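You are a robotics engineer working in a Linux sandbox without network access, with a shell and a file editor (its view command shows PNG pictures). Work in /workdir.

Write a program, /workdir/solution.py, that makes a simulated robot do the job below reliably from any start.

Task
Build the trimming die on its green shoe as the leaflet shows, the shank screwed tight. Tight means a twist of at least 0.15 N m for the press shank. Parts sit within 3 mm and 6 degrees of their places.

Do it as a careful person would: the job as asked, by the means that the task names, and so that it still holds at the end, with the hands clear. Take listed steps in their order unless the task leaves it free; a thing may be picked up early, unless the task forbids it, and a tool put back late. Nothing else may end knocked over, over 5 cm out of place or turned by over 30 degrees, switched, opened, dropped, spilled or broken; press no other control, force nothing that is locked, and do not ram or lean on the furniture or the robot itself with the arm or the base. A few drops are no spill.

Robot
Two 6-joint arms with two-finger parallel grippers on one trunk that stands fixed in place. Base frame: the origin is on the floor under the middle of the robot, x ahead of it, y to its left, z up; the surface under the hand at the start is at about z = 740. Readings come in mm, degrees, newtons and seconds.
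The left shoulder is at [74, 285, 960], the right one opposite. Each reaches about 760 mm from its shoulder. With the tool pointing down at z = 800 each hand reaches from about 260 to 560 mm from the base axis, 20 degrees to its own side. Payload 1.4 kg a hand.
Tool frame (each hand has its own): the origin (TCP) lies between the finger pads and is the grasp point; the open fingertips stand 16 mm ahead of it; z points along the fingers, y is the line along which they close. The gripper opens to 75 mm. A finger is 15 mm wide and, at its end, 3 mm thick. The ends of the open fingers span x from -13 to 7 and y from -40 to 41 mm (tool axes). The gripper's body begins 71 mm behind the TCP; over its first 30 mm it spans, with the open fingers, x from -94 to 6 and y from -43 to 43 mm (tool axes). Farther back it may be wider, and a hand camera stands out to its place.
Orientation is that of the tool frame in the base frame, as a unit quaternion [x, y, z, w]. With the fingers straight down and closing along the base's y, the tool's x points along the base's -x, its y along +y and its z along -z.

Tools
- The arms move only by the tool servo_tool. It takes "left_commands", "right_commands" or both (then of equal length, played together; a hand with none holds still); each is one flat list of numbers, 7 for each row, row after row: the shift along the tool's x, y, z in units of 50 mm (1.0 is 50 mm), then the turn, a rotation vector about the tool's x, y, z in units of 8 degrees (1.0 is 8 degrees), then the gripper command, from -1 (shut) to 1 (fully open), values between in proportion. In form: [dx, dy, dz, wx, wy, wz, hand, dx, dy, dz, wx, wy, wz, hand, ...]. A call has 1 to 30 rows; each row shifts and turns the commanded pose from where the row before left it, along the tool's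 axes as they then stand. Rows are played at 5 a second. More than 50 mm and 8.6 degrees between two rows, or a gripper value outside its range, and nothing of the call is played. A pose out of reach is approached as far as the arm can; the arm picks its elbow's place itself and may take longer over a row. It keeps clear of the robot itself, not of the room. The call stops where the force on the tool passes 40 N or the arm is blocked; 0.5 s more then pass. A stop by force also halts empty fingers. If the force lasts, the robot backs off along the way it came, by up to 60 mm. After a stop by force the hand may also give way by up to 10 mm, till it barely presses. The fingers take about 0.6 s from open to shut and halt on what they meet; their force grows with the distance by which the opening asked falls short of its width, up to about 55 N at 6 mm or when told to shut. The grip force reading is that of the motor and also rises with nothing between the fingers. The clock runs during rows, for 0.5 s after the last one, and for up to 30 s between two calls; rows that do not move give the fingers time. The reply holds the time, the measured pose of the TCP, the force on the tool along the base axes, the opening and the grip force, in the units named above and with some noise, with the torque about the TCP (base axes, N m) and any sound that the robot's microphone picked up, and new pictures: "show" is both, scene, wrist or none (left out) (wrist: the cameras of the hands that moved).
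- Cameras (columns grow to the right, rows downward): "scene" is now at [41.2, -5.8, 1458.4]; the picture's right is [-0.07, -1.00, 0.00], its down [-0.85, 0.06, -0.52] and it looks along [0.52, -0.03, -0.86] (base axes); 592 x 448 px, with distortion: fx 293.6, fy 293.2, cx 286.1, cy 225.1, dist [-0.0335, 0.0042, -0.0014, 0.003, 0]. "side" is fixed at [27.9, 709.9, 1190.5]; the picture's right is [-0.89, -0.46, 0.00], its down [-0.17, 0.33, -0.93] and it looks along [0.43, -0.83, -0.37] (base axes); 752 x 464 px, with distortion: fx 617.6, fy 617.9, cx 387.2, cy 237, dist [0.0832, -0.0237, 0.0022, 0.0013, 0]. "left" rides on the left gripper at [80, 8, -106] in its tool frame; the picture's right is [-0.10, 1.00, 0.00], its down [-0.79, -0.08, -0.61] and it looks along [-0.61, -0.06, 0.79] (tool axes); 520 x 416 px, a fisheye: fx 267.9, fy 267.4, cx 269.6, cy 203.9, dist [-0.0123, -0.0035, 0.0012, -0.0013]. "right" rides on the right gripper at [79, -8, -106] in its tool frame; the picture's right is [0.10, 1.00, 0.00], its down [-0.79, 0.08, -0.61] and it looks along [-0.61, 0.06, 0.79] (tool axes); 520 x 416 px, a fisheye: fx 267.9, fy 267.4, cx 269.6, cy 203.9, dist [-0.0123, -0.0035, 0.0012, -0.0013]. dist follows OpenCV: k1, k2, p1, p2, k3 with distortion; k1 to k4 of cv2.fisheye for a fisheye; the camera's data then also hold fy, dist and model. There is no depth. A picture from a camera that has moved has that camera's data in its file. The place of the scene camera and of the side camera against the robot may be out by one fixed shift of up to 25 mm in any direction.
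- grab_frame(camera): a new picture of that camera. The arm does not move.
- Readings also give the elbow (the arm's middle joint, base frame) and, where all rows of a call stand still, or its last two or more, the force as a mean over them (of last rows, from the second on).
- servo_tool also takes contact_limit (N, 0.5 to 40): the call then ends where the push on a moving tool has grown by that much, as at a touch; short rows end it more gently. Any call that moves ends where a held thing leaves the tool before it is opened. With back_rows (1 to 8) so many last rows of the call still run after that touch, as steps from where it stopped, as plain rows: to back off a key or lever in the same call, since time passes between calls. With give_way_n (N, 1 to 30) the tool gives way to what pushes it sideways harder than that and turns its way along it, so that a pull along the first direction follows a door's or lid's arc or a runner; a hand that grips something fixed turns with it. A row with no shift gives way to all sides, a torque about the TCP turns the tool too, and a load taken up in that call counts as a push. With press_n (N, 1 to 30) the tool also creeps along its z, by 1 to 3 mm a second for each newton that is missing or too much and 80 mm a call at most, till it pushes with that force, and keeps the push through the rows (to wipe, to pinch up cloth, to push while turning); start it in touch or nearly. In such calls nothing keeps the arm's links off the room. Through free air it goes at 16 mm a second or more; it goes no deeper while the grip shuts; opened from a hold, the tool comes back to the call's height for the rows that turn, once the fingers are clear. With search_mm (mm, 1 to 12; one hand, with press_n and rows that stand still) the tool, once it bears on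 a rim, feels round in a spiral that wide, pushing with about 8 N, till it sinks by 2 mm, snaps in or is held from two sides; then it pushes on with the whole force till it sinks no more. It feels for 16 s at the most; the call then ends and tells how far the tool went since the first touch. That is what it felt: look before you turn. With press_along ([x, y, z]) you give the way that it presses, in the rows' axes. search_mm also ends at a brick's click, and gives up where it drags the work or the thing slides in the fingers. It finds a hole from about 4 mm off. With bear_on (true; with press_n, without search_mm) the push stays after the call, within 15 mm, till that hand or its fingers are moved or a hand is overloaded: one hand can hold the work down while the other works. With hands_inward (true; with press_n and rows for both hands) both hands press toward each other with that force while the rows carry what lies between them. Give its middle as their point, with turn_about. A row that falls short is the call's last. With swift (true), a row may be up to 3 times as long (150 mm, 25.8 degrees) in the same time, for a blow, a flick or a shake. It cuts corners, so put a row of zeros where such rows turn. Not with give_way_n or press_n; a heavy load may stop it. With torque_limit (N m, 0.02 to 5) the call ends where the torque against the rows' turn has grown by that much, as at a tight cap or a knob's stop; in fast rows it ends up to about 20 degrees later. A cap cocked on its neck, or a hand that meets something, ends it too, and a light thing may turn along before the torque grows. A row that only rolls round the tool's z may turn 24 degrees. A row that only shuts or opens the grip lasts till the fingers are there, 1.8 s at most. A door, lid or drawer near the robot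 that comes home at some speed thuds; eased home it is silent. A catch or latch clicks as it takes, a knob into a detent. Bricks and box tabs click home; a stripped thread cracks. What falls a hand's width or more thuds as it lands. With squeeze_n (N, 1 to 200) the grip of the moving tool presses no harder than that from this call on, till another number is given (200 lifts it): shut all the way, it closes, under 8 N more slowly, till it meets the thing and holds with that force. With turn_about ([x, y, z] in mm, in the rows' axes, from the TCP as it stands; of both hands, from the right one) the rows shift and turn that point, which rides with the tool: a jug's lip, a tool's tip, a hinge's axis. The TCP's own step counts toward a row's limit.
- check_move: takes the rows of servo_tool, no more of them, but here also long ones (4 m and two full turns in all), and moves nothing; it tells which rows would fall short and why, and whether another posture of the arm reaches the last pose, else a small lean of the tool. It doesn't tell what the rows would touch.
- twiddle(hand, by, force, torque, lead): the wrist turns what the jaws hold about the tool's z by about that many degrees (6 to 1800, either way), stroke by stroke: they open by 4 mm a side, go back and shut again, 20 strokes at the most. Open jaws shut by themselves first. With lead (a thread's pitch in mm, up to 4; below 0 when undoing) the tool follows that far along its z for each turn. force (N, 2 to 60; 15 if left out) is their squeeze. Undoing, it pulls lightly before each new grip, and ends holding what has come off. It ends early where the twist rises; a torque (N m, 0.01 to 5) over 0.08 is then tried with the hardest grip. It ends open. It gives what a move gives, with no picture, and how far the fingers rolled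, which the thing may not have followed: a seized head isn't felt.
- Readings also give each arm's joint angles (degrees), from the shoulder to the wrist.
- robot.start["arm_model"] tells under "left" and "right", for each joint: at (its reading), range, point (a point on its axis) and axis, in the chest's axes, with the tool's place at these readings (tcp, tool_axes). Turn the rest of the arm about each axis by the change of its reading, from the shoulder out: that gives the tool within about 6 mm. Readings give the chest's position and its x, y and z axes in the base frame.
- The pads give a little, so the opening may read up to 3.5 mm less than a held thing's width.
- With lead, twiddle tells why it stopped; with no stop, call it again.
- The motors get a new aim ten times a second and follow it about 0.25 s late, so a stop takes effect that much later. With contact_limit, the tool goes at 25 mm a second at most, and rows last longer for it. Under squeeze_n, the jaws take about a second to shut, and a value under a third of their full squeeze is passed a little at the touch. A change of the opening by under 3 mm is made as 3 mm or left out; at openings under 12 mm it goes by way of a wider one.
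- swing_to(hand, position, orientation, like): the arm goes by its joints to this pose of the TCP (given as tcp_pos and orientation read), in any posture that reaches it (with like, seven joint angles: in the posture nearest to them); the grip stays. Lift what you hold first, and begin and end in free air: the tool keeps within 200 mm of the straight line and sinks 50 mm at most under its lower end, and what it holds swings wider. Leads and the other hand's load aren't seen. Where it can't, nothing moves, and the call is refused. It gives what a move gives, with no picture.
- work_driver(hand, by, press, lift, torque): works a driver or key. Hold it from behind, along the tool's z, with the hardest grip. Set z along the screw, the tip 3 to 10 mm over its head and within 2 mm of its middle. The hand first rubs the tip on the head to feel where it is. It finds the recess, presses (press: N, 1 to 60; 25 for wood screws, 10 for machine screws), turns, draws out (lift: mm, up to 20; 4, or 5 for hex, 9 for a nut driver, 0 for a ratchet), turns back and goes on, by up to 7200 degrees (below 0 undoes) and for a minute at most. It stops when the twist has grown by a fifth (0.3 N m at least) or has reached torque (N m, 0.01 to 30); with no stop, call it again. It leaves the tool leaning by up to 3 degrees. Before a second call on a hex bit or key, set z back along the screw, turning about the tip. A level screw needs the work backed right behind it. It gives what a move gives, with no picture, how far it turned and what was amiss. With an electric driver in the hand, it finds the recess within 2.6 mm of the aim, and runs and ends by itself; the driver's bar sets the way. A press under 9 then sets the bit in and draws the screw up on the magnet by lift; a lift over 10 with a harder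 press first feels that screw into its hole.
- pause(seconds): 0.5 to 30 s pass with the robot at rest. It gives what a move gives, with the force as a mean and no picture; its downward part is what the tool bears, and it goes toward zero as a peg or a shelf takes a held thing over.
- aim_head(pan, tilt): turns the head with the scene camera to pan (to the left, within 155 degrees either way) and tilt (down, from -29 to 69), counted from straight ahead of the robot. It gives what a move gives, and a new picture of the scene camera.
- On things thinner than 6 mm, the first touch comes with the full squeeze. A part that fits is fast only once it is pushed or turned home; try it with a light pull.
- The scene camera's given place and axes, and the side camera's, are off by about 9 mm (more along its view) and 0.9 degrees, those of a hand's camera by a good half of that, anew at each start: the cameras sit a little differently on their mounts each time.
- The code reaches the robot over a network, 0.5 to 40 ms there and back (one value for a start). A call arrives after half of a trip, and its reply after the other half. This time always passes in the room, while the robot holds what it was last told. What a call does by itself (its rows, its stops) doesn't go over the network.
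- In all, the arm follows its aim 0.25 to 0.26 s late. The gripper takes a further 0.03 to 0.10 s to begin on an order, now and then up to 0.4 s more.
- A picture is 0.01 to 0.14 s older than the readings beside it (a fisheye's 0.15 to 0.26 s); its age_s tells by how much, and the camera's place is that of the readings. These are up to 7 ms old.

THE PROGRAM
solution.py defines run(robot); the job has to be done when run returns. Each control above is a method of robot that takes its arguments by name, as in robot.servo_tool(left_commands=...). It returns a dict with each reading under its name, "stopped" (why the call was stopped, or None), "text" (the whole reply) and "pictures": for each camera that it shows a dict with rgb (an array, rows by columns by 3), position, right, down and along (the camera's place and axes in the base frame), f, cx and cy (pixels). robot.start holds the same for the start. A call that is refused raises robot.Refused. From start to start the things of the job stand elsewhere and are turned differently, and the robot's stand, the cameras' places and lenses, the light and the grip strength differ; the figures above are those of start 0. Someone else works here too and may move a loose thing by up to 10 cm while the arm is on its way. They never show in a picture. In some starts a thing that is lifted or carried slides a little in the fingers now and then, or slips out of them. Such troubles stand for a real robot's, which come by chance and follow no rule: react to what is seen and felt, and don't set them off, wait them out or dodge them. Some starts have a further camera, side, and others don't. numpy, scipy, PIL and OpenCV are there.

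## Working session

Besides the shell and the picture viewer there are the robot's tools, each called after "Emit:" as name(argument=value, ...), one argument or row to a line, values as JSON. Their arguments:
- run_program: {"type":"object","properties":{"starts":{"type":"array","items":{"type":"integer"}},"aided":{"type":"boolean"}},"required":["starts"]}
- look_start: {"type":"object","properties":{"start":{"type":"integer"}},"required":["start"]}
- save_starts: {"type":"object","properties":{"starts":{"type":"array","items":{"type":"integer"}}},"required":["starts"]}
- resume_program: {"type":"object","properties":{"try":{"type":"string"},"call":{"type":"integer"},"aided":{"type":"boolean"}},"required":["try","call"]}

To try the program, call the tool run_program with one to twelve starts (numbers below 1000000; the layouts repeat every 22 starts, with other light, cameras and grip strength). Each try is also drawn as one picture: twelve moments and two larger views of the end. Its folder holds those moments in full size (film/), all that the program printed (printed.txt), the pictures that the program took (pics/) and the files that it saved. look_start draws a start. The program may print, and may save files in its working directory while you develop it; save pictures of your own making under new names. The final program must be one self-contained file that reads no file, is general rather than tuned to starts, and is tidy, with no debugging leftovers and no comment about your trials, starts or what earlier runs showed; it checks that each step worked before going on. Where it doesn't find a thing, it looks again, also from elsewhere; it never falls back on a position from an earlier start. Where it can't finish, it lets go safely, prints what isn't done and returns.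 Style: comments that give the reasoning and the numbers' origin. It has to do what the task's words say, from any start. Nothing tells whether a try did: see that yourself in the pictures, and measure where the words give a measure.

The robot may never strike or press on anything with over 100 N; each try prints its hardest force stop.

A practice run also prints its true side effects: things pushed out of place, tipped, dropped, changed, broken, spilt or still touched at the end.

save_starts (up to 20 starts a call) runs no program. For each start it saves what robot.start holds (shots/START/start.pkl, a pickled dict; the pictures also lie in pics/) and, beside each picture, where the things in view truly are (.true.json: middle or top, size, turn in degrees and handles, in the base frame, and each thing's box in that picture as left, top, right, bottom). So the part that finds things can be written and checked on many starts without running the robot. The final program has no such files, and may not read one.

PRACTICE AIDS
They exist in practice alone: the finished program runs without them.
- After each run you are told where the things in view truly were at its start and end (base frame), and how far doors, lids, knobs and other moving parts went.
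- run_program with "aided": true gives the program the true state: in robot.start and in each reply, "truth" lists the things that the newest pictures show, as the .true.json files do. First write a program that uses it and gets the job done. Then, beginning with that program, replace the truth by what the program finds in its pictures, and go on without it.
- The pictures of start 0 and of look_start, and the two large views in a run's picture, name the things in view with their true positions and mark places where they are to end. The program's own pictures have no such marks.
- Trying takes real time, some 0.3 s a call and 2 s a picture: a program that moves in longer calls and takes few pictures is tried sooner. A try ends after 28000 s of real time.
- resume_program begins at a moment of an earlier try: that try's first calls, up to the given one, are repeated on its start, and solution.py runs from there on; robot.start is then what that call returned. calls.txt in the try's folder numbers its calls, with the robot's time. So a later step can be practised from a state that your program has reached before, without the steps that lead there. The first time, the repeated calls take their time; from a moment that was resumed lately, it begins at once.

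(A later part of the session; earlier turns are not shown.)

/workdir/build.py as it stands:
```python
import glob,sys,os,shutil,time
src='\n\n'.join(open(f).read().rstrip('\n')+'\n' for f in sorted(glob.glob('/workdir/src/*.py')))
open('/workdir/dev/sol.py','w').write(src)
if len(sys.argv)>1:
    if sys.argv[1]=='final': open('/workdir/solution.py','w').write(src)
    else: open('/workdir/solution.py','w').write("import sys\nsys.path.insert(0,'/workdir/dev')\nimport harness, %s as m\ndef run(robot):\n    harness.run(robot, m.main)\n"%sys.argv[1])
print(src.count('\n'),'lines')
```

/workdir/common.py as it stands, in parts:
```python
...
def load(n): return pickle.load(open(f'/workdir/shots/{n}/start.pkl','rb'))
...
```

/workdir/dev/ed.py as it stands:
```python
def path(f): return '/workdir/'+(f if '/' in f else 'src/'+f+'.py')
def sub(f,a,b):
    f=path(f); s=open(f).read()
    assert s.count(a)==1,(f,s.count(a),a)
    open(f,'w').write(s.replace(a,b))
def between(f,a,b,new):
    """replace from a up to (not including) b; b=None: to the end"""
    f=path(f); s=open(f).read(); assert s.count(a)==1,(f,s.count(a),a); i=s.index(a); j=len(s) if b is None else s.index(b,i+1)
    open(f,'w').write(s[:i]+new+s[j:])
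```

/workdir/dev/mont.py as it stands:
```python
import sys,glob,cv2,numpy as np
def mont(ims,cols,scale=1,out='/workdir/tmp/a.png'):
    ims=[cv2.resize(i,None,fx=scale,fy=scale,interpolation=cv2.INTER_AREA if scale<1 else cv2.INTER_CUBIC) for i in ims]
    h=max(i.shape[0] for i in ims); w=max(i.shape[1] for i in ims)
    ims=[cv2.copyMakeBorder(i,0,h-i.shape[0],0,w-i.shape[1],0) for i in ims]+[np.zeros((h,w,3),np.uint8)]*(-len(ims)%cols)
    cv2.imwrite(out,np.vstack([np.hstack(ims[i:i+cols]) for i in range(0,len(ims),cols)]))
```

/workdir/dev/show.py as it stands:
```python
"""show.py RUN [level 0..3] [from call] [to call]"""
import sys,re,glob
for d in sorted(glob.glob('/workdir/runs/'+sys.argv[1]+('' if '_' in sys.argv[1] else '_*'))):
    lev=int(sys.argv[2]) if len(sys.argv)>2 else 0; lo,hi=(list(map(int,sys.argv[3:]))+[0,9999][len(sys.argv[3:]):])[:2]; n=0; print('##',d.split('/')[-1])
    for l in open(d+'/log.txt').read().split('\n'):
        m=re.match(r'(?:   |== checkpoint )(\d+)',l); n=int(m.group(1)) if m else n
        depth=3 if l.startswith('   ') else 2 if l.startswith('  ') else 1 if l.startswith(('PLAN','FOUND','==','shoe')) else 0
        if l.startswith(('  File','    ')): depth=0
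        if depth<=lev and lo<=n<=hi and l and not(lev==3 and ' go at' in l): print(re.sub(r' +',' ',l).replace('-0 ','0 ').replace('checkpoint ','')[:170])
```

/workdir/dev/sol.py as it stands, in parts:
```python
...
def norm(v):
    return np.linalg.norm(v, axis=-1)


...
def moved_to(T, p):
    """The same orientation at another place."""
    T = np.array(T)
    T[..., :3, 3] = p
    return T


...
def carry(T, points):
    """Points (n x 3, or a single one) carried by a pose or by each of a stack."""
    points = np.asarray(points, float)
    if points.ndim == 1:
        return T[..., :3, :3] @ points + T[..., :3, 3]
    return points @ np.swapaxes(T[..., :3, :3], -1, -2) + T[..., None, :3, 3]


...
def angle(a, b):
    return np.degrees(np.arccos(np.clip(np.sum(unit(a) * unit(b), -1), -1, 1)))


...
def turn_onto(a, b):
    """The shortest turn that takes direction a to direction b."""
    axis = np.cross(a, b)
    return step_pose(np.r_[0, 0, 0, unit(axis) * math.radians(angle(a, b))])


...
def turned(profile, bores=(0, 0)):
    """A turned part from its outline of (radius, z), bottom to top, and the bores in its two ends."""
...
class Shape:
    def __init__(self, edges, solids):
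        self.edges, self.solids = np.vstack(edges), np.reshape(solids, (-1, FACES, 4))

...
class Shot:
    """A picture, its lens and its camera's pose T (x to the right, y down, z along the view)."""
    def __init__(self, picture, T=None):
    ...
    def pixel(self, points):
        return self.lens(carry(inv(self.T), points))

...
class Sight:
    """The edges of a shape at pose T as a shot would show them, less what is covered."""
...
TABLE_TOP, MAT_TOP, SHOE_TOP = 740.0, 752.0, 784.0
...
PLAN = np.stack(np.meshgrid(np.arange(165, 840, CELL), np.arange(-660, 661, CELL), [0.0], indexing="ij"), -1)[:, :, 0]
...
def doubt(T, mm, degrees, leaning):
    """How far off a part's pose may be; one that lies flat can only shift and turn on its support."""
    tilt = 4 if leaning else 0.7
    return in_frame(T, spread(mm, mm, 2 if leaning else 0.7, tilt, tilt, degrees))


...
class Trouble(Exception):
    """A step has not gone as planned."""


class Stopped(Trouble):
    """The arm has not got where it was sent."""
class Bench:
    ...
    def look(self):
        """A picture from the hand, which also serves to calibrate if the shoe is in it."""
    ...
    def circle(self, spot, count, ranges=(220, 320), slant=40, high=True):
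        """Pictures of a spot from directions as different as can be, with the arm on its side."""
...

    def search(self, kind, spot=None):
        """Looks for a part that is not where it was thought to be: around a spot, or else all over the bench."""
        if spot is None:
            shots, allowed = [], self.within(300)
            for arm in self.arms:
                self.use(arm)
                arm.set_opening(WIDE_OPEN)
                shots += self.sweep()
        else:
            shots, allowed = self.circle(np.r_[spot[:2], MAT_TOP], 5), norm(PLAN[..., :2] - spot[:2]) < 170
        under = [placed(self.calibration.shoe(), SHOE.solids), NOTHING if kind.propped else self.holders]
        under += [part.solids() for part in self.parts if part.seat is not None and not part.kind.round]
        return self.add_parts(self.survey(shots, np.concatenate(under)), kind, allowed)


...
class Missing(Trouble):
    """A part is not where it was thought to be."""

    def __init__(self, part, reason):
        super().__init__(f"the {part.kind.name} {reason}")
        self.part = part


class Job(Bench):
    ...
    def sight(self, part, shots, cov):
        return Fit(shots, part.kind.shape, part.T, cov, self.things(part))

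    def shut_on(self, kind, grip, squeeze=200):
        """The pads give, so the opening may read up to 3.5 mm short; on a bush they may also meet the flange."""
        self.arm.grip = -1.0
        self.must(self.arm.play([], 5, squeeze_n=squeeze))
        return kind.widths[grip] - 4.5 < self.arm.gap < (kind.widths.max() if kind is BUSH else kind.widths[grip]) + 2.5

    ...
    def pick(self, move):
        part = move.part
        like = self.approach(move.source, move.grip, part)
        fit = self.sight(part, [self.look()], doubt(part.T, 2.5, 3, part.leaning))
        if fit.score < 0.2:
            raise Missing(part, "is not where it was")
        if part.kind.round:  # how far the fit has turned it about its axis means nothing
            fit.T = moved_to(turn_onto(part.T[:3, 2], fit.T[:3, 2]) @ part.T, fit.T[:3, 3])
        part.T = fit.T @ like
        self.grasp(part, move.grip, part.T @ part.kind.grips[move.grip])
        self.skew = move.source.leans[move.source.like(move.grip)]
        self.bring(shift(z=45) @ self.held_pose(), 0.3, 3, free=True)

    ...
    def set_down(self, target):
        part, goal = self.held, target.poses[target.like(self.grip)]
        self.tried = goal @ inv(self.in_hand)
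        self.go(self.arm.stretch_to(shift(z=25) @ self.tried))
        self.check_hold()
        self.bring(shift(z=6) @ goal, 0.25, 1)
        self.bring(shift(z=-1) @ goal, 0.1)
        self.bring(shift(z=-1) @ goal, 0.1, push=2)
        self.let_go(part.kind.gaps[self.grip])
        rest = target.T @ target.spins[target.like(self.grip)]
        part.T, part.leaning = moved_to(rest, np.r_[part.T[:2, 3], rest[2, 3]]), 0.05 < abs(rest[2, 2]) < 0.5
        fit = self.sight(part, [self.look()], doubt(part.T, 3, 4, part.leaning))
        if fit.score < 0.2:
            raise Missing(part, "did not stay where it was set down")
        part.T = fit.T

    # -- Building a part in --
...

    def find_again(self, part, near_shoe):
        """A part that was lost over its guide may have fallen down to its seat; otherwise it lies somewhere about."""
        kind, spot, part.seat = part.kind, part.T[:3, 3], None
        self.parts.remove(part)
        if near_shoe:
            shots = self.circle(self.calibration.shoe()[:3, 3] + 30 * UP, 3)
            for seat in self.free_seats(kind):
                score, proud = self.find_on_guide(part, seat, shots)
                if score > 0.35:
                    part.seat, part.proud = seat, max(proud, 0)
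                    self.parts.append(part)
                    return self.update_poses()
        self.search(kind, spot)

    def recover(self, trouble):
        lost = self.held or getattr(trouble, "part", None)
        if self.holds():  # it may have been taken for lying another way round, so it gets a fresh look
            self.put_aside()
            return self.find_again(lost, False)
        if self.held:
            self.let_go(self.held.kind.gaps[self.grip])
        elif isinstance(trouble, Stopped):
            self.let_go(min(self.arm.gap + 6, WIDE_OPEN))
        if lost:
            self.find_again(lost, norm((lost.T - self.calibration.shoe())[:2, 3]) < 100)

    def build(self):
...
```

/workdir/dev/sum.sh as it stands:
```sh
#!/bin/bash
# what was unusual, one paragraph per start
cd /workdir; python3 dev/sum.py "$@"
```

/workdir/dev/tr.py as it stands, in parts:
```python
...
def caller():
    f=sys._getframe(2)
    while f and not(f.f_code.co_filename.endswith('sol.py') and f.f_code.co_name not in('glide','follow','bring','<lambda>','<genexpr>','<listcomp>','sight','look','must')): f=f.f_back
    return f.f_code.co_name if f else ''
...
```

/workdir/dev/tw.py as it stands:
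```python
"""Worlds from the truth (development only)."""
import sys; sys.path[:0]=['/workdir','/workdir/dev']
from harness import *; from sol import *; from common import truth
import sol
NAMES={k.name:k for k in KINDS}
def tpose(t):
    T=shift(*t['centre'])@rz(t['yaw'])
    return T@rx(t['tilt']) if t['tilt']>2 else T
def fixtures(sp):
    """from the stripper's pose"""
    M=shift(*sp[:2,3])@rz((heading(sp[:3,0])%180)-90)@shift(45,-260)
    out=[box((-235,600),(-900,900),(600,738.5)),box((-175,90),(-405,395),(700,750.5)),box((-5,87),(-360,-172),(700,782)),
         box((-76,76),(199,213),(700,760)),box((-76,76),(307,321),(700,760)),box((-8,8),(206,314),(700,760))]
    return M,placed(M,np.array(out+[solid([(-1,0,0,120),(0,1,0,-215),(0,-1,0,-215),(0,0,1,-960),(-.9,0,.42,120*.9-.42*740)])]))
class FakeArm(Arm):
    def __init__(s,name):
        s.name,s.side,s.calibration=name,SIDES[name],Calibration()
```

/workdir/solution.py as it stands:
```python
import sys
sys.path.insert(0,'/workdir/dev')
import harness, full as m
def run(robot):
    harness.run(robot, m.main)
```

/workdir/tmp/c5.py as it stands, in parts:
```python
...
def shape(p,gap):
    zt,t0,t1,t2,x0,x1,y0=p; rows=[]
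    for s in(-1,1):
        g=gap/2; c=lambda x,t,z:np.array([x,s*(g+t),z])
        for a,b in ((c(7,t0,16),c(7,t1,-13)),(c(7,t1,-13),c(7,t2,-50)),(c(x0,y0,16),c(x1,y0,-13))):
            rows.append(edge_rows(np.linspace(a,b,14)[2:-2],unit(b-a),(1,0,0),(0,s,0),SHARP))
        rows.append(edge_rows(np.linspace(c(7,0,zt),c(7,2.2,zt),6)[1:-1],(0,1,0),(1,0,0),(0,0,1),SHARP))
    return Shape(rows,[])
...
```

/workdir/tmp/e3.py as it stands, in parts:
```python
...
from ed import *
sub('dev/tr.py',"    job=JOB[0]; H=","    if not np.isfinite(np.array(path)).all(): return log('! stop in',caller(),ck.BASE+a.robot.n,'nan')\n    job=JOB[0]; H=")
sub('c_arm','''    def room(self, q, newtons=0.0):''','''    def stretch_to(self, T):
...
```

```bash
cd /workdir && cat > tmp/e4.py <<'E'
import sys; sys.path[:0]=['/workdir/dev']
from ed import *
sub('i_job','''    def __init__(self, part, reason):
        super().__init__(f"the {part.kind.name} {reason}")
        self.part = part
''','''    def __init__(self, part, reason, shots=()):
        super().__init__(f"the {part.kind.name} {reason}")
        self.part, self.shots = part, shots
''')
sub('h_bench','''    """A step has not gone as planned."""
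''','''    """A step has not gone as planned."""

    part, shots = None, ()  # a part that has to be looked for, and pictures that may show it
''')
sub('i_job','''        fit = self.sight(part, [self.look()], doubt(part.T, 2.5, 3, part.leaning))
        if fit.score < 0.2:
            raise Missing(part, "is not where it was")
        if part.kind.round:  # how far the fit has turned it about its axis means nothing
            fit.T = moved_to(turn_onto(part.T[:3, 2], fit.T[:3, 2]) @ part.T, fit.T[:3, 3])
        part.T = fit.T @ like
''','''        part.T = self.verify(part, "is not where it was") @ like
''')
sub('i_job','''        fit = self.sight(part, [self.look()], doubt(part.T, 3, 4, part.leaning))
        if fit.score < 0.2:
            raise Missing(part, "did not stay where it was set down")
        part.T = fit.T
''','''        part.T = self.verify(part, "did not stay where it was set down")
''')
sub('i_job','''    def shut_on(self''','''    def verify(self, part, complaint):
        """The pose of a loose part from close by. A poor likeness will do only after several fresh looks."""
        shots = [self.look()]
        fit = self.sight(part, shots, doubt(part.T, 3, 3, part.leaning))
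        if fit.score < (0.3 if len(self.failed) < 3 else 0.2):
            raise Missing(part, complaint, shots)
        if part.kind.round:  # how far the fit has turned it about its axis means nothing
            return moved_to(turn_onto(part.T[:3, 2], fit.T[:3, 2]) @ part.T, fit.T[:3, 3])
        return fit.T

    def shut_on(self''')
sub('i_job','def find_again(self, part, near_shoe):','def find_again(self, part, near_shoe, close_ups=()):')
sub('i_job','        self.search(kind, spot)\n','        self.search(kind, spot, close_ups)\n')
sub('i_job','getattr(trouble, "part", None)','trouble.part')
sub('i_job','[:2, 3]) < 100)\n','[:2, 3]) < 100, trouble.shots)\n')
sub('h_bench','def search(self, kind, spot=None):','def search(self, kind, spot=None, close_ups=()):')
sub('h_bench','''            shots, allowed = self.circle(np.r_[spot[:2], MAT_TOP], 5), norm(PLAN[..., :2] - spot[:2]) < 170
''','''            shots = [*close_ups, *self.circle(np.r_[spot[:2], MAT_TOP], 5)]
            allowed = norm(PLAN[..., :2] - spot[:2]) < 170
''')
sub('dev/tr.py',"'sight','look','must')","'sight','look','must','verify')")
E
python3 tmp/e4.py && python3 build.py full
```

```text
2231 lines
```

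Emit:
run_program(
  starts=[2,15,19,10,18,21],
  aided=true,
)

```text
start 2: the program ran to its end; ended at 1687 s after 864 calls; force stops 0; side effects: none; picture: runs/036_start2/film.png
truly, at the start (base frame, mm): die shoe middle [576.0, 51.0, 768.0], turned -90.0 degrees; dowel pin middle [720.0, -214.0, 762.0], turned 162.0 degrees; dowel pin middle [477.0, -239.0, 774.0], turned -179.0 degrees; dowel pin middle [503.0, -328.0, 774.0], turned -106.0 degrees; dowel pin middle [445.0, -342.0, 774.0], turned -66.0 degrees; die block middle [461.0, 477.0, 757.0], turned 118.0 degrees; guide pillar middle [644.0, -164.0, 819.0], turned -90.0 degrees; stop collar middle [483.0, 159.0, 764.0], turned -6.0 degrees; die spring middle [365.0, -6.0, 753.0], turned 93.0 degrees; guide bush middle [362.0, -90.0, 749.0], turned 5.0 degrees; die block middle [429.0, 288.0, 761.0], turned 168.0 degrees; guide pillar middle [645.0, -264.0, 819.0], turned -90.0 degrees; stop collar middle [383.0, -182.0, 753.0], turned -87.0 degrees; die spring middle [439.0, -70.0, 766.0], turned -127.0 degrees; guide bush middle [407.0, -295.0, 761.0], turned -150.0 degrees; stripper plate middle [530.0, 310.0, 764.0], turned -90.0 degrees
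truly, at the end (base frame, mm): die shoe middle [577.0, 51.0, 768.0], turned -90.0 degrees; dowel pin middle [602.0, 89.0, 778.0], turned 149.0 degrees; dowel pin middle [552.0, 12.0, 778.0], turned -91.0 degrees; dowel pin middle [552.0, 88.0, 778.0], turned -56.0 degrees; dowel pin middle [602.0, 12.0, 778.0], turned -76.0 degrees; die block middle [557.0, 51.0, 793.0], turned -91.0 degrees; guide pillar middle [577.0, -26.0, 817.0], turned -112.0 degrees; stop collar middle [577.0, 126.0, 796.0], turned -89.0 degrees; die spring middle [577.0, -26.0, 830.0], turned 134.0 degrees; guide bush middle [577.0, 126.0, 854.0], turned 56.0 degrees; die block middle [597.0, 50.0, 793.0], turned 90.0 degrees; guide pillar middle [577.0, 126.0, 817.0], turned -68.0 degrees; stop collar middle [577.0, -26.0, 796.0], turned -15.0 degrees; die spring middle [576.0, 126.0, 830.0], turned -111.0 degrees; guide bush middle [576.0, -26.0, 854.0], turned -106.0 degrees; stripper plate middle [577.0, 50.0, 812.0], turned -90.0 degrees
done
calls 864 clock 1686.9 cpu 70 MB 386

start 15: the program ran to its end; ended at 1376 s after 703 calls; force stops 0; side effects: none; picture: runs/036_start15/film.png
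truly, at the start (base frame, mm): die shoe middle [480.0, -70.0, 768.0], turned -90.0 degrees; dowel pin middle [428.0, -291.0, 774.0], turned -167.0 degrees; dowel pin middle [576.0, -493.0, 746.0], turned 6.0 degrees; dowel pin middle [322.0, -163.0, 774.0], turned -2.0 degrees; dowel pin middle [607.0, -358.0, 762.0], turned -46.0 degrees; die block middle [327.0, 247.0, 761.0], turned -162.0 degrees; guide pillar middle [546.0, -285.0, 819.0], turned -90.0 degrees; stop collar middle [279.0, -96.0, 752.0], turned 107.0 degrees; die spring middle [613.0, -312.0, 754.0], turned -82.0 degrees; guide bush middle [274.0, -362.0, 749.0], turned 69.0 degrees; die block middle [421.0, 335.0, 759.0], turned -180.0 degrees; guide pillar middle [546.0, -385.0, 819.0], turned -90.0 degrees; stop collar middle [393.0, 29.0, 764.0], turned 134.0 degrees; die spring middle [472.0, -496.0, 753.0], turned -174.0 degrees; guide bush middle [359.0, -378.0, 761.0], turned 67.0 degrees; stripper plate middle [435.0, 190.0, 764.0], turned -90.0 degrees
truly, at the end (base frame, mm): die shoe middle [480.0, -70.0, 768.0], turned -90.0 degrees; dowel pin middle [455.0, -32.0, 778.0], turned 42.0 degrees; dowel pin middle [455.0, -108.0, 778.0], turned 169.0 degrees; dowel pin middle [505.0, -108.0, 778.0], turned -16.0 degrees; die block middle [460.0, -70.0, 793.0], turned -91.0 degrees; guide pillar middle [480.0, -146.0, 817.0], turned -90.0 degrees; stop collar middle [479.0, -146.0, 796.0], turned 16.0 degrees; die spring middle [479.0, -146.0, 830.0], turned -90.0 degrees; guide bush middle [480.0, 6.0, 855.0], turned 151.0 degrees; die block middle [500.0, -70.0, 793.0], turned 90.0 degrees; guide pillar middle [480.0, 6.0, 817.0], turned -26.0 degrees; stop collar middle [481.0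, 6.0, 796.0], turned -10.0 degrees; die spring middle [479.0, 6.0, 830.0], turned -74.0 degrees; guide bush middle [480.0, -146.0, 854.0], turned 148.0 degrees; stripper plate middle [480.0, -70.0, 812.0], turned -91.0 degrees; punch plate middle [480.0, -70.0, 849.0], turned -90.0 degrees
done
calls 703 clock 1375.7 cpu 61 MB 369

start 19: the program ran to its end; ended at 1582 s after 811 calls; force stops 1, the hardest at 57 N; side effects: none; picture: runs/036_start19/film.png
truly, at the start (base frame, mm): die shoe middle [483.0, -89.0, 768.0], turned 71.0 degrees; dowel pin middle [352.0, -477.0, 762.0], turned 63.0 degrees; dowel pin middle [310.0, -269.0, 774.0], turned 171.0 degrees; dowel pin middle [397.0, -330.0, 774.0], turned -1.0 degrees; dowel pin middle [594.0, -408.0, 762.0], turned 81.0 degrees; die block middle [306.0, 352.0, 757.0], turned -44.0 degrees; guide pillar middle [546.0, -285.0, 819.0], turned -90.0 degrees; stop collar middle [339.0, -52.0, 764.0], turned -53.0 degrees; die spring middle [568.0, -463.0, 766.0], turned 171.0 degrees; guide bush middle [432.0, -513.0, 749.0], turned 165.0 degrees; die block middle [320.0, 210.0, 761.0], turned 92.0 degrees; guide pillar middle [546.0, -385.0, 819.0], turned -90.0 degrees; stop collar middle [335.0, -408.0, 764.0], turned -125.0 degrees; die spring middle [282.0, -386.0, 754.0], turned -15.0 degrees; guide bush middle [362.0, -276.0, 761.0], turned 5.0 degrees; stripper plate middle [435.0, 190.0, 764.0], turned -90.0 degrees
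truly, at the end (base frame, mm): die shoe middle [484.0, -89.0, 768.0], turned 71.0 degrees; dowel pin middle [495.0, -133.0, 778.0], turned -63.0 degrees; dowel pin middle [448.0, -118.0, 778.0], turned -141.0 degrees; dowel pin middle [472.0, -45.0, 778.0], turned 59.0 degrees; dowel pin middle [520.0, -61.0, 779.0], turned 131.0 degrees; die block middle [465.0, -83.0, 793.0], turned -108.0 degrees; guide pillar middle [459.0, -161.0, 817.0], turned -52.0 degrees; stop collar middle [507.0, -17.0, 796.0], turned -31.0 degrees; die spring middle [507.0, -17.0, 830.0], turned 105.0 degrees; guide bush middle [507.0, -17.0, 854.0], turned 175.0 degrees; die block middle [502.0, -96.0, 793.0], turned 72.0 degrees; guide pillar middle [508.0, -17.0, 817.0], turned -41.0 degrees; stop collar middle [459.0, -161.0, 796.0], turned 83.0 degrees; die spring middle [459.0, -161.0, 830.0], turned -111.0 degrees; guide bush middle [458.0, -161.0, 854.0], turned -44.0 degrees; stripper plate middle [484.0, -89.0, 812.0], turned -109.0 degrees
done
calls 811 clock 1582.5 cpu 119 MB 452

start 10: the program ran to its end; ended at 1294 s after 656 calls; force stops 0; side effects: none; picture: runs/036_start10/film.png
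truly, at the start (base frame, mm): die shoe middle [480.0, 80.0, 768.0], turned -90.0 degrees; dowel pin middle [592.0, -160.0, 762.0], turned -161.0 degrees; dowel pin middle [508.0, -71.0, 774.0], turned -16.0 degrees; dowel pin middle [620.0, -192.0, 762.0], turned 76.0 degrees; dowel pin middle [330.0, -54.0, 774.0], turned -26.0 degrees; die block middle [308.0, 370.0, 761.0], turned 167.0 degrees; guide pillar middle [546.0, -135.0, 819.0], turned -90.0 degrees; stop collar middle [417.0, -66.0, 764.0], turned -27.0 degrees; die spring middle [426.0, -245.0, 766.0], turned 11.0 degrees; guide bush middle [362.0, -318.0, 761.0], turned -55.0 degrees; die block middle [379.0, 149.0, 761.0], turned -100.0 degrees; guide pillar middle [546.0, -235.0, 819.0], turned -90.0 degrees; stop collar middle [348.0, -249.0, 764.0], turned -179.0 degrees; die spring middle [459.0, -319.0, 766.0], turned 89.0 degrees; guide bush middle [279.0, 158.0, 749.0], turned 139.0 degrees; stripper plate middle [435.0, 340.0, 764.0], turned -90.0 degrees
truly, at the end (base frame, mm): die shoe middle [481.0, 80.0, 768.0], turned -90.0 degrees; dowel pin middle [505.0, 118.0, 778.0], turned -89.0 degrees; dowel pin middle [456.0, 42.0, 778.0], turned -46.0 degrees; dowel pin middle [506.0, 42.0, 778.0], turned 125.0 degrees; dowel pin middle [455.0, 118.0, 778.0], turned 4.0 degrees; die block middle [501.0, 80.0, 793.0], turned 91.0 degrees; guide pillar middle [480.0, 156.0, 817.0], turned -38.0 degrees; stop collar middle [481.0, 156.0, 796.0], turned -137.0 degrees; die spring middle [481.0, 157.0, 830.0], turned 56.0 degrees; guide bush middle [480.0, 4.0, 854.0], turned 13.0 degrees; die block middle [461.0, 80.0, 793.0], turned -90.0 degrees; guide pillar middle [480.0, 4.0, 817.0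], turned -46.0 degrees; stop collar middle [480.0, 4.0, 796.0], turned -163.0 degrees; die spring middle [480.0, 4.0, 830.0], turned 76.0 degrees; guide bush middle [481.0, 157.0, 854.0], turned 10.0 degrees; stripper plate middle [480.0, 80.0, 812.0], turned 90.0 degrees
done
calls 656 clock 1294.5 cpu 54 MB 377

start 18: the program ran to its end; ended at 1351 s after 682 calls; force stops 0; side effects: none; picture: runs/036_start18/film.png
truly, at the start (base frame, mm): die shoe middle [473.0, 59.0, 768.0], turned -90.0 degrees; dowel pin middle [330.0, 34.0, 774.0], turned -38.0 degrees; dowel pin middle [596.0, -261.0, 762.0], turned -172.0 degrees; dowel pin middle [561.0, -44.0, 774.0], turned -86.0 degrees; dowel pin middle [273.0, -161.0, 746.0], turned 87.0 degrees; die block middle [306.0, 378.0, 761.0], turned -121.0 degrees; guide pillar middle [540.0, -156.0, 819.0], turned -90.0 degrees; stop collar middle [318.0, 97.0, 764.0], turned -10.0 degrees; die spring middle [337.0, -358.0, 754.0], turned -107.0 degrees; guide bush middle [468.0, -329.0, 761.0], turned -84.0 degrees; die block middle [301.0, 230.0, 761.0], turned 176.0 degrees; guide pillar middle [540.0, -256.0, 819.0], turned -90.0 degrees; stop collar middle [430.0, -214.0, 764.0], turned 119.0 degrees; die spring middle [626.0, -326.0, 754.0], turned -79.0 degrees; guide bush middle [369.0, 40.0, 761.0], turned 100.0 degrees; stripper plate middle [427.0, 319.0, 764.0], turned -90.0 degrees
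truly, at the end (base frame, mm): die shoe middle [473.0, 59.0, 768.0], turned -90.0 degrees; dowel pin middle [448.0, 98.0, 778.0], turned -35.0 degrees; dowel pin middle [499.0, 21.0, 778.0], turned 84.0 degrees; dowel pin middle [449.0, 22.0, 778.0], turned -28.0 degrees; dowel pin middle [498.0, 98.0, 780.0], turned 13.0 degrees; die block middle [493.0, 60.0, 793.0], turned 91.0 degrees; guide pillar middle [473.0, 135.0, 817.0], turned -22.0 degrees; stop collar middle [473.0, 136.0, 796.0], turned -177.0 degrees; die spring middle [474.0, -17.0, 830.0], turned -95.0 degrees; guide bush middle [474.0, -17.0, 855.0], turned -97.0 degrees; die block middle [454.0, 60.0, 793.0], turned -89.0 degrees; guide pillar middle [474.0, -17.0, 817.0], turned -56.0 degrees; stop collar middle [473.0, -17.0, 796.0], turned 143.0 degrees; die spring middle [473.0, 136.0, 830.0], turned -22.0 degrees; guide bush middle [472.0, 135.0, 854.0], turned 160.0 degrees; stripper plate middle [473.0, 59.0, 812.0], turned 90.0 degrees
done
calls 682 clock 1351.2 cpu 54 MB 362

start 21: the program ran to its end; ended at 1312 s after 679 calls; force stops 0; side effects: none; picture: runs/036_start21/film.png
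truly, at the start (base frame, mm): die shoe middle [530.0, 130.0, 768.0], turned -90.0 degrees; dowel pin middle [330.0, -207.0, 746.0], turned 90.0 degrees; dowel pin middle [490.0, -11.0, 774.0], turned -103.0 degrees; dowel pin middle [434.0, -186.0, 774.0], turned 153.0 degrees; die block middle [440.0, 546.0, 757.0], turned -165.0 degrees; guide pillar middle [596.0, -85.0, 819.0], turned -90.0 degrees; stop collar middle [362.0, 64.0, 764.0], turned 21.0 degrees; die spring middle [649.0, -128.0, 754.0], turned -31.0 degrees; guide bush middle [430.0, 220.0, 761.0], turned 45.0 degrees; die block middle [332.0, 378.0, 756.0], turned 72.0 degrees; guide pillar middle [596.0, -185.0, 819.0], turned -90.0 degrees; stop collar middle [615.0, -12.0, 764.0], turned -80.0 degrees; die spring middle [479.0, -291.0, 754.0], turned -64.0 degrees; guide bush middle [362.0, -248.0, 761.0], turned 37.0 degrees; stripper plate middle [485.0, 390.0, 764.0], turned -90.0 degrees; punch plate middle [575.0, 390.0, 765.0], turned -90.0 degrees
truly, at the end (base frame, mm): die shoe middle [530.0, 130.0, 768.0], turned -90.0 degrees; dowel pin middle [555.0, 168.0, 778.0], turned 13.0 degrees; dowel pin middle [505.0, 168.0, 778.0], turned -120.0 degrees; dowel pin middle [505.0, 92.0, 778.0], turned 136.0 degrees; dowel pin middle [555.0, 92.0, 778.0], turned -151.0 degrees; die block middle [550.0, 130.0, 793.0], turned 91.0 degrees; guide pillar middle [530.0, 206.0, 817.0], turned -24.0 degrees; stop collar middle [531.0, 206.0, 796.0], turned 42.0 degrees; die spring middle [531.0, 206.0, 830.0], turned 87.0 degrees; guide bush middle [529.0, 206.0, 854.0], turned 90.0 degrees; die block middle [511.0, 130.0, 793.0], turned -90.0 degrees; guide pillar middle [530.0, 54.0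, 817.0], turned -22.0 degrees; stop collar middle [530.0, 54.0, 796.0], turned -19.0 degrees; die spring middle [530.0, 53.0, 830.0], turned -111.0 degrees; guide bush middle [530.0, 54.0, 854.0], turned 137.0 degrees; stripper plate middle [530.0, 130.0, 812.0], turned 89.0 degrees
done
calls 679 clock 1312.4 cpu 54 MB 368
```

```bash
cd /workdir && cp -r src tmp/src_036 && dev/sum.sh 036 | cut -c1-900
```

```text
# 10 pin(r p18 to) | spring(r p30) !386 die spring is not where it was | spring(r p30) 2.5e-2.5 | shank(r t88 p34) sq-pl(0.1 0.2 -1.9°) sq-pl(-0.2 0.1 -0.3°) sq-pu(0.3 0.3 -1.5°)
# 15 pin(r t95 p18 to) | pin(l t90 p48) | block(l p1 to) | shank(r t89 p1 to) !570 press shank is not where it was | shank(r t90 p30) sq-pl(0.6 0.6 -2.3°) sq-pl(-0.3 0.3 0.1°) sq-pu(-0.4 0.9 -2.9°) sq-pu(-0.2 -0.3 0.0°)
# 18 pin(l t91 p1 to) | pin(l t90 p48) 1.5e0.5 | spring(r p30) !399 die spring is not where it was | spring(r p48) !jump -1 [-2.6 0.4 -11.4 -0.4 -2.3 0] q [-14 55 76 21 51 -49] load 0 0.79/59 !433 die spring is not where it was | shank(r t90 p19) sq-pl(0.9 -0.4 -2.0°) sq-pl(0.3 0.4 0.4°) sq-pu(0.5 0.4 -0.7°)
# 19 spring(r p30) !364 die spring is not where it was | bush(r p5) 9.1e-1.1 !push home 9.0e0.0 !push home 9.0e-1.0 !push home !516 guide bush does not go home and has to come out again | bush(r p6) 8.7e-0.7 !push home !579 force on tool passed its limit at 57 N  | bush(r t180 p42 to) | shank(r t89 p29) sq-pl(0.1 1.1 -0.2°) sq-pu(-0.3 0.7 -1.8°) sq-pu(-0.1 0.6 0.5°)
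# 2 pillar(r p66 to) | pin(r p45 to) | block(l p54) !jump 1 [-7.6 2.4 -4.8 -0.1 -0.4 -0.7] q [14 71 34 55 38 -70] load 4 0.52/129 !jump 1 [-7.3 1.1 -4.1 -0.1 0.2 -0.7] q [9 72 29 60 36 -76] load 0 0.56/97 | stripper(l p42) !402 stripper plate is not between fingers | stripper(l p42) !slide 3.2 | plate(l p18) !516 out of reach | plate(l p48) | bush(l p42) 3.7e-0.7 !push home 3.2e-1.2 !push home | shank(r t86 p40 to) !699 press shank did not stay where it was set down | shank(r t89 p35) sq-pl(0.4 -0.2 -2.8°) sq-pl(-1.3 -1.2 0.4°) sq-pl(0.2 0.4 -0.7°) sq-pu(-0.4 0.0 -2.0°)
# 21 pin(l p42) 1.6e-0.6 !push home | pin(r t90 p0 to) | pillar(r p42) 4.8e-4.8 !push home | spring(r p36 to) | shank(l t88 p10) sq-pl(0.9 0.2 -2.1°) sq-pl(0.1 0.8 0.2°) sq-pu(0.0 0.1 -1.4°)
```

```bash
cd /workdir && python3 dev/show.py 036_start19 3 425 482 | grep -av "let_go\| reach \|slid" | cut -c1-130 | tail -36; python3 dev/show.py 036_start19 3 562 582 | grep -av "let_go\| reach \|slid" | cut -c1-130
```

```text
 guide pic 43 score 0.61 proud 0.5
 left 0.5 
== 441 bush t=801
PLAN bush r cost 15 at [368 -274 761] tilt 1 grip [2 0 19] pitch 5/6 seat lean 0.0 0.0
 fit pick bush pic 44 shoe 0.86/54 score 0.76/73 moved [0.3 0.2 0.7 0.2 0.0 0.3] TRUE[-0.4 0.4 -1.1] tilt 0/1
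 446 r grasp at [-218.7 54.6 -4.3] miss [-1.5 0.4 -1.1 0.2 0.2 -0.3] load 0 F [1 0 2] gap 40.9 
 shut gap 26.9 of 28.8 []
 448 r pick at [-217.3 57.2 21.7] miss [-0.7 0.5 -1.4 0.1 0.1 0.0] load 0 F [0 1 -2] gap 26.9 
 fit check_hold bush pic 45 shoe 0.63/111 score 0.53/56 moved [-0.1 0.3 0.0 -0.8 -0.8 0.0] TRUE[-0.5 -0.4 -1.1] tilt 1/1
 held check_hold bush TRUE[-0.7 -0.4 -1.1] tilt 1/0
 451 r seek at [-76.4 -0.6 110.2] miss [-0.4 -0.6 -0.8 0.1 0.2 -0.1] load 0 F [0 0 1] gap 26.9 
 452 r seek at [-76.2 -0.2 103.9] miss [-0.2 -0.2 1.9 0.1 -0.3 0.1] load 0 F [2 -1 0] gap 26.9 
 453 r seek at [-75.5 1.7 93.1] miss [0.5 1.7 -7.9 0.8 0.6 0.0] load -3 F [-1 -1 1] gap 26.9 
 454 r lower at [-75.7 1.3 80.5] miss [0.3 0.9 -9.6 0.4 0.5 -0.1] load -8 F [5 3 5] gap 26.9 
 455 r lower at [-75.5 1.5 80.0] miss [0.5 1.6 2.5 0.1 -0.3 -0.1] load -8 F [4 2 9] gap 26.9 
 456 r lower at [-75.7 1.5 80.3] miss [0.6 2.1 3.2 0.1 -0.3 0.0] load -11 F [-5 0 12] gap 26.9 
 457 r lower at [-75.8 1.5 80.4] miss [0.6 2.7 3.1 0.2 -0.1 0.0] load -14 F [-3 1 14] gap 26.9 
 458 r lower at [-75.5 1.3 80.3] miss [0.9 3.1 2.9 0.3 -0.1 0.1] load -17 F [-2 2 18] gap 26.9 
 459 r lower at [-75.5 1.0 80.2] miss [1.1 3.3 2.9 0.5 0.1 0.0] load -20 F [-4 1 21] gap 26.9 
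 460 r lower at [-76.1 1.9 79.6] miss [0.8 4.5 2.4 0.6 0.2 0.1] load -23 F [-1 2 26] gap 26.9 
 461 r lower at [-76.3 2.2 79.0] miss [0.5 5.5 2.4 0.8 0.3 0.1] load -26 F [-2 1 26] gap 26.9 
 462 r lower at [-75.9 1.4 78.1] miss [0.8 5.5 2.1 0.9 0.4 0.2] load -27 F [-4 1 27] gap 26.9 
 463 r lower at [-75.6 1.1 79.4] miss [0.3 0.8 1.3 0.4 -0.1 0.1] load -1 F [4 2 2] gap 26.9 
 guide pic 46 score 0.74 proud 9.1
 left 9.1 TRUE[-1.1 1.2 -1.1] tilt 4/0
! push home
 473 r grasp at [-75.7 1.1 96.2] miss [1.9 -1.8 1.3 0 -0.3 0.4] load 0 F [0 0 1] gap 40.9 
 shut gap 26.9 of 28.8 []
 475 r lower at [-74.8 0.1 79.3] miss [1.2 0.1 3.2 0.0 -0.3 0.1] load -8 F [0 1 11] gap 26.9 
 476 r lower at [-74.9 0 79.4] miss [1.7 0.0 3.1 -0.1 -0.4 0.1] load -11 F [0 1 13] gap 26.9 
 477 r lower at [-74.9 -0.4 79.7] miss [2.2 -0.3 3.3 -0.2 -0.4 0.1] load -14 F [0 2 16] gap 26.9 
 478 r lower at [-75.1 -0.4 79.8] miss [2.6 -0.6 3.1 -0.3 -0.4 0.1] load -17 F [1 2 20] gap 26.9 
 479 r lower at [-76.5 1.0 78.6] miss [1.7 0.6 1.8 -0.1 -0.1 0.3] load -20 F [0 2 21] gap 26.9 
 480 r lower at [-76.4 0.9 78.6] miss [1.5 1.0 3.0 -0.1 -0.2 0.3] load -20 F [0 2 20] gap 26.9 
 481 r lower at [-76.2 0.8 78.2] miss [1.5 1.4 2.7 -0.1 -0.1 0.4] load -23 F [-1 2 23] gap 26.9 
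 482 r lower at [-76.1 0.5 76.7] miss [1.5 1.5 1.5 0.0 0.1 0.5] load -26 F [0 1 25] gap 26.9 
## 036_start19
 guide pic 53 score 0.66 proud 8.7
 left 8.7 TRUE[-0.1 0.1 -0.7] tilt 3/0
! push home
 570 r grasp at [-79.9 -1.1 94.6] miss [-0.6 -1.1 0.1 -0.1 0.0 0.0] load 0 F [-1 0 1] gap 40.9 
 shut gap 27.8 of 28.8 []
 572 r lower at [-76.1 -1.1 78.8] miss [-0.1 -1.1 3.1 -0.3 0.2 0] load -8 F [1 0 13] gap 27.8 
 573 r lower at [-75.7 -0.9 78.4] miss [0.2 -1.5 2.6 -0.3 0.3 -0.1] load -11 F [2 -1 15] gap 27.8 
 574 r lower at [-75.7 -1.2 78.5] miss [0.4 -2.2 3.1 -0.4 0.3 -0.2] load -14 F [1 1 18] gap 27.8 
 575 r lower at [-75.8 -0.7 78.4] miss [0.4 -2.3 3.0 -1.1 -0.3 -0.1] load -17 F [0 1 16] gap 27.8 
 576 r lower at [-75.8 -0.6 78.8] miss [0.5 -2.6 3.4 -0.8 -0.1 -0.2] load -20 F [-3 -1 20] gap 27.8 
 577 r lower at [-76.9 0.6 77.7] miss [-0.5 -1.6 1.9 -0.5 0.1 -0.2] load -23 F [1 1 22] gap 27.8 
 579 r lower at [-75.9 1.3 73.0] miss [0.1 -0.7 -1.7 0 0.0 -0.1] load -23 F [2 1 4] gap 27.8 STOP stopped in row 4 (right hand): t
! stop in lower 579 stopped in row 4 (right hand): the force on the tool passed its limit at 57 N (the readings are from after the
! TROUBLE 579 the arm did not get there: stopped in row 4 (right hand): the force on the tool passed its limit at 57 N (the readin
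 580 r put_aside at [-75.9 2.3 98.8] miss [0.0 1.1 -19.2 1.3 1.2 0.1] load 0 F [2 2 -6] gap 27.8 
 581 r put_aside at [-64.7 -7.4 142.9] miss [11.2 -8.6 24.9 -3.0 -3.2 -0.1] load 8 F [2 0 -1] gap 27.8 
 582 r put_aside at [-80.8 5.7 111.0] miss [-4.9 4.5 -7.0 1.1 1.5 0] load 0 F [0 0 1] gap 27.8 
```

```bash
cd /workdir && python3 dev/show.py 036_start18 2 395 450 | grep -a "fit pick\|FOUND\|jump" | cut -c1-150; python3 dev/show.py 036_start2 3 395 403 | grep -av "let_go\|slid" | cut -c1-140;  python3 dev/show.py 036_start2 3 500 518 | grep -av "let_go\|slid\| reach" | cut -c1-140; python3 dev/show.py 036_start2 3 680 712 | grep -av "let_go\|slid\| reach" | cut -c1-140; python3 dev/show.py 036_start15 2 555 585 | grep -a "fit \|FOUND\|PLAN" | cut -c1-140
```

```text
 fit pick spring pic 37 shoe 0.00/0x score 0.10/75 moved [-7.1 -2.2 0.8 -0.3 -0.1 -0.2] TRUE[38.3 -67.3 -2.7] tilt 0/1
FOUND spring 0.92[386 -431 756]t1e6
 fit pick spring pic 38 shoe 0.75/67 score 0.60/75 moved [-0.2 -1.1 -0.3 -1.0 -0.3 -2.1] TRUE[-4.8 1.9 -1.3] tilt 0/1
! jump -1 [-2.6 0.4 -11.4 -0.4 -2.3 0] q [-14 55 76 21 51 -49] load 0 0.79/59
 fit pick spring pic 41 shoe 0.79/59 score 0.29/76 moved [5.4 -5.7 0.7 1.1 0.2 0.5] TRUE[-9.1 -5.9 -1.4] tilt 0/1
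FOUND spring 1.03[630 -321 754]t0e6
 fit pick spring pic 42 shoe 0.00/0x score 0.55/75 moved [-0.7 -2.5 -1.2 0.6 0.6 1.3] TRUE[-5.6 0.3 0.8] tilt 0/1
## 036_start2
 396 l reach at [269.8 46.4 7.9] miss [-2.9 0.1 -3.1 0.2 0.2 0.1] load 0 F [1 1 1] gap 57.9 
 397 l grasp at [259.2 43.4 -0.4] miss [1.0 -2.8 5.2 -0.5 0.0 -0.2] load 0 F [4 2 -1] gap 57.9 
 398 l reach at [271.2 45.7 11.4] miss [-1.5 -0.5 0.3 0 0.1 -0.2] load 0 F [0 0 -1] gap 57.9 
 399 l grasp at [258.0 41.2 1.6] miss [-0.2 -5.0 7.2 -1.0 0.0 0] load 0 F [3 2 0] gap 57.9 
 shut gap 0.0 of 46.0 []
! TROUBLE 402 the stripper plate is not between the fingers
## 036_start2
 fit pick plate pic 47 shoe 0.00/0x score 0.64/169 moved [2.2 1.4 2.4 -0.5 0.2 -0.1]
 506 l grasp at [262.2 -45.7 0.7] miss [0.7 -3.4 7.4 -0.7 0.1 0.2] load 0 F [-5 0 0] gap 57.6 
 511 l grasp at [259.3 -44.1 -4.4] miss [-2.3 -1.8 2.2 -0.4 0.2 -0.3] load 0 F [-4 1 1] gap 57.6 
 shut gap 46.5 of 46.0 []
 513 l pick at [266.5 -49.6 29.3] miss [3.3 -3.7 1.2 -0.7 0.1 0.2] load 5 F [0 0 -6] gap 46.5 
 fit check_hold plate pic 48 shoe 0.20/30x score 0.57/106 moved [-0.6 -0.5 -1.6 -6.4 -0.4 0.1]
 held check_hold plate 
! stop in seek 516 nan
 517 l put_aside at [3.9 5.8 115.5] miss [-0.2 -0.3 -2.2 -0.2 -0.2 0.1] load 5 F [-2 2 -7] gap 46.5 
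 fit check_hold plate pic 49 shoe 0.82/41x score 0.60/105 moved [-0.6 0.0 -0.8 -1.5 -0.1 0.0]
 held check_hold plate 
## 036_start2
 guide pic 64 score 0.70 proud -0.2
 left 0.0 
== 682 shank t=1227
PLAN shank r cost 29 at [705 -330 754] tilt 86 grip [4 12 0] pitch 40/90 to [454 -311 764] lean 0.0 0
 fit pick shank pic 65 shoe 0.00/0x score 0.32/97 moved [1.4 1.8 0.6 0.3 -4.1 4.5]
 689 r grasp at [-377.7 -122.3 -12.3] miss [1.6 -4.5 5.7 -0.6 -0.2 0.2] load 0 F [-7 0 1] gap 51.9 
 shut gap 39.9 of 40.0 []
 691 r pick at [-376.9 -125.4 19.1] miss [0.7 -3.1 3.8 -0.6 -0.2 0.1] load 1 F [-1 0 -4] gap 39.9 
 fit check_hold shank pic 66 shoe 0.81/32x score 0.31/78 moved [-0.3 0.4 0.1 0 0.5 -0.1]
 held check_hold shank 
 694 r set_down at [-358.4 127.4 -14.5] miss [1.9 0 -0.7 0.2 -0.5 0] load 1 F [1 -1 1] gap 39.9 
 695 r set_down at [-359.1 126.5 -17.4] miss [1.2 -0.9 3.4 0.1 -0.1 0.0] load 1 F [-2 -1 4] gap 39.9 
 696 r set_down at [-359.2 126.2 -17.4] miss [1.0 -1.3 3.4 -0.1 -0.2 -0.1] load -1 F [-2 1 9] gap 39.9 
 fit set_down shank pic 67 shoe 0.83/45x score 0.28/96 moved [-0.2 -0.7 1.3 0.2 0.7 0.5]
! TROUBLE 699 the press shank did not stay where it was set down
FOUND shank 0.60[455 -310 766]t89
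== 709 shank t=1280
PLAN shank r cost 12 at [455 -310 766] tilt 89 grip [-6 0 1] pitch 35/54 seat lean 0.0 0.0
 fit pick shank pic 68 shoe 0.00/0x score 0.38/109 moved [-0.1 -0.6 0.9 -0.2 -0.7 -1.5]
PLAN shank r cost 28 at [270 -414 752] tilt 89 grip [0 8 0] pitch 1/90 to [365 -259 764] lean 0.0 0
 fit pick shank pic 58 shoe 0.00/0x score 0.21/95 moved [6.7 -0.8 -0.1 0 0.0 7.0]
FOUND shank 0.54[272 -414 754]t90
PLAN shank r cost 13 at [272 -414 754] tilt 90 grip [-7 0 0] pitch 30/60 seat lean 0.0 0.0
 fit pick shank pic 59 shoe 0.91/41x score 0.37/94 moved [0.5 1.3 0.2 0.4 0.0 1.4]
```

```bash
cd /workdir && cat > tmp/sh.py <<'E'
import sys; sys.path[:0]=['/workdir/dev']
from ck import *
from mont import mont
S=[]
for f in sorted(glob.glob('/workdir/runs/03[2-9]*/fits/*.pkl')):
    c,name,pic,T,free,PT,cov,th,fT,sc,tr,tool,OFF=pickle.load(open(f,'rb'))
    if name=='press shank' and c in('pick','set_down') and sc>0.3: S.append((pic,T,free,fT,th,sc))
pickle.dump(S,open('/workdir/tmp/shanks.pkl','wb')); print(len(S),np.round([s[-1] for s in S],2))
ims=[]
for pic,T,free,fT,th,sc in S[::2][:12]:
    shot=Shot(pic,T); c=shot.pixel(fT[:3,3]); a=shot.pixel(carry(fT,(0,0,5)))-c; M=cv2.getRotationMatrix2D(tuple(map(float,c)),float(np.degrees(np.arctan2(a[1],a[0]))),3.0); M[:,2]+=160-c
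    im=cv2.warpAffine((255*(shot.rgb[:,:,::-1]/255.)**.7).astype(np.uint8),M,(320,320),flags=cv2.INTER_CUBIC)
    for u in Sight(shot,SHANK.shape,fT).uv: cv2.circle(im,tuple(np.round(M[:,:2]@u+M[:,2]).astype(int)),1,(255,0,255),-1)
    ims.append(im)
mont(ims,4)
E
python3 tmp/sh.py
```

```text
33 [0.41 0.52 0.39 0.37 0.56 0.48 0.39 0.43 0.5  0.54 0.44 0.34 0.41 0.42 0.51 0.42 0.35 0.54 0.31 0.48 0.35 0.57 0.52 0.43 0.46 0.31 0.34 0.37 0.32 0.56 0.32 0.38 0.33]
```

View /workdir/tmp/a.png

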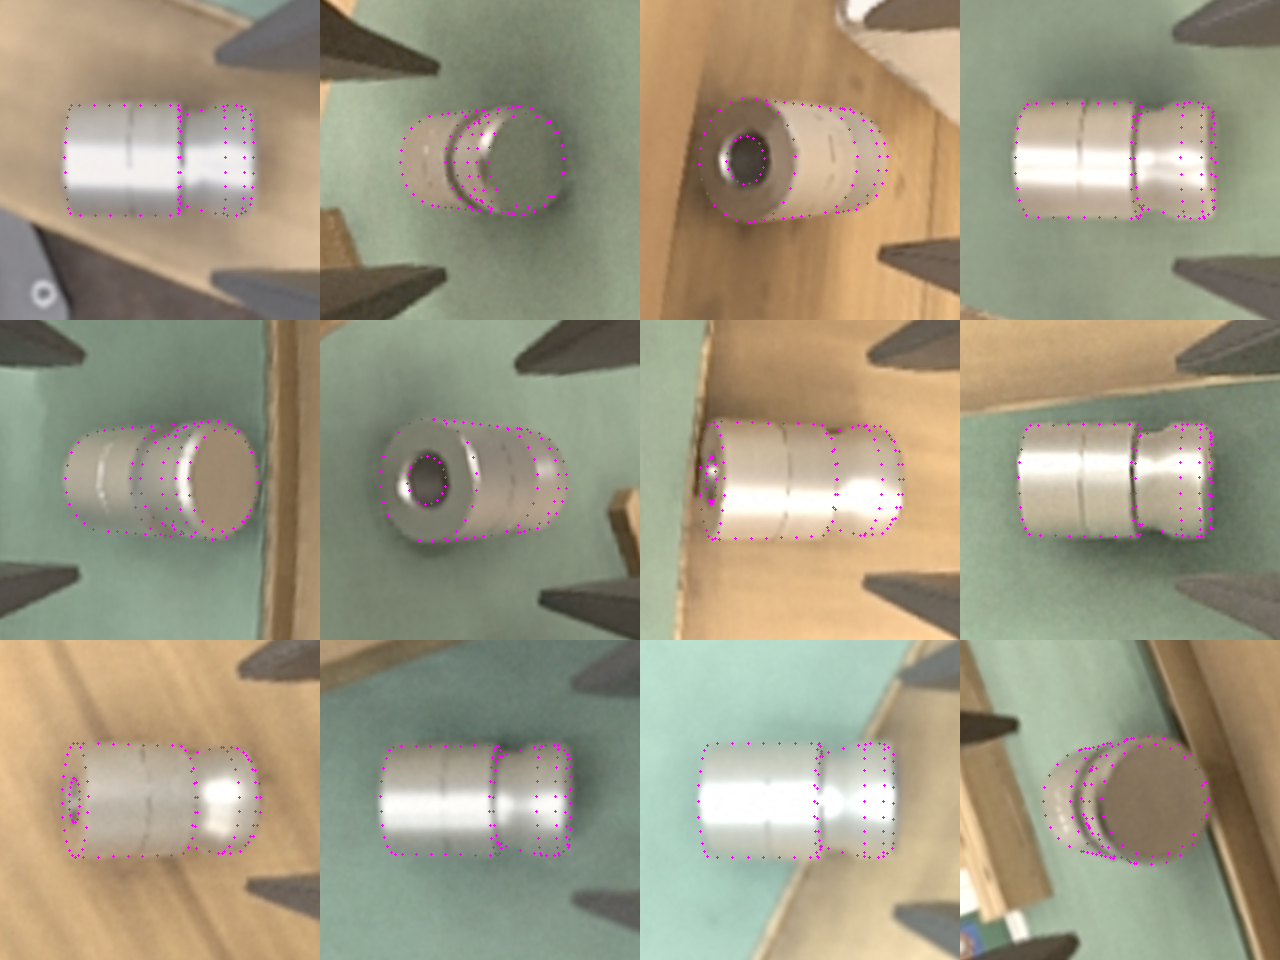

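```bash
cd /workdir && cat > tmp/sh2.py <<'E'
import sys; sys.path[:0]=['/workdir/dev']
from ck import *
S=pickle.load(open('/workdir/tmp/shanks.pkl','rb'))
shots=[]
for pic,T,free,fT,th,sc in S: s=Shot(pic,T); s.free=free; shots.append((s,fT,th))
def soft(shape,lim):
    e=shape.edges; e[(e[:,12]==SHARP)&(angle(e[:,6:9],e[:,9:12])<lim),12]=SMOOTH; return shape
P0=[(12.3,-20),(12.3,4),(10,4.5),(12.3,14),(12.3,18),(10.5,20)]
P1=[(12.3,-20),(12.3,4),(10.3,5),(12.3,13),(12.3,18),(11,20)]
P2=[(12.3,-20),(12.3,4),(10.3,6),(10.3,7),(12.3,13),(12.3,18),(11,20)]
for nm,P,b,lim in(('old',P0,4.8,0),('45',P0,4.8,45),('P1',P1,4.8,45),('P1b',P1,5.6,45),('P2',P2,4.8,40),('P2 46',P2,4.8,46)):
    sh=soft(turned(P,(b,0)),lim)
    r=np.array([[Fit([s],sh,T@rx(a),doubt(T@rx(a),2,3,False),th).score for a in(0,180)] for s,T,th in shots]); d=r[:,0]-r[:,1]
    print(nm,np.sort(r[:,0])[[0,1,3,16]].round(2),'margin',np.sort(d)[[0,1,3,16]].round(2))
E
python3 tmp/sh2.py
```

```text
old [0.29 0.31 0.33 0.42] margin [-0.02  0.02  0.05  0.11]
45 [0.37 0.37 0.39 0.49] margin [0.04 0.05 0.07 0.15]
P1 [0.36 0.37 0.42 0.48] margin [0.02 0.03 0.05 0.14]
P1b [0.35 0.38 0.42 0.5 ] margin [0.02 0.05 0.06 0.14]
P2 [0.37 0.37 0.42 0.48] margin [-0.03  0.02  0.05  0.12]
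P2 46 [0.37 0.37 0.44 0.54] margin [-0.09 -0.08  0.01  0.1 ]
```

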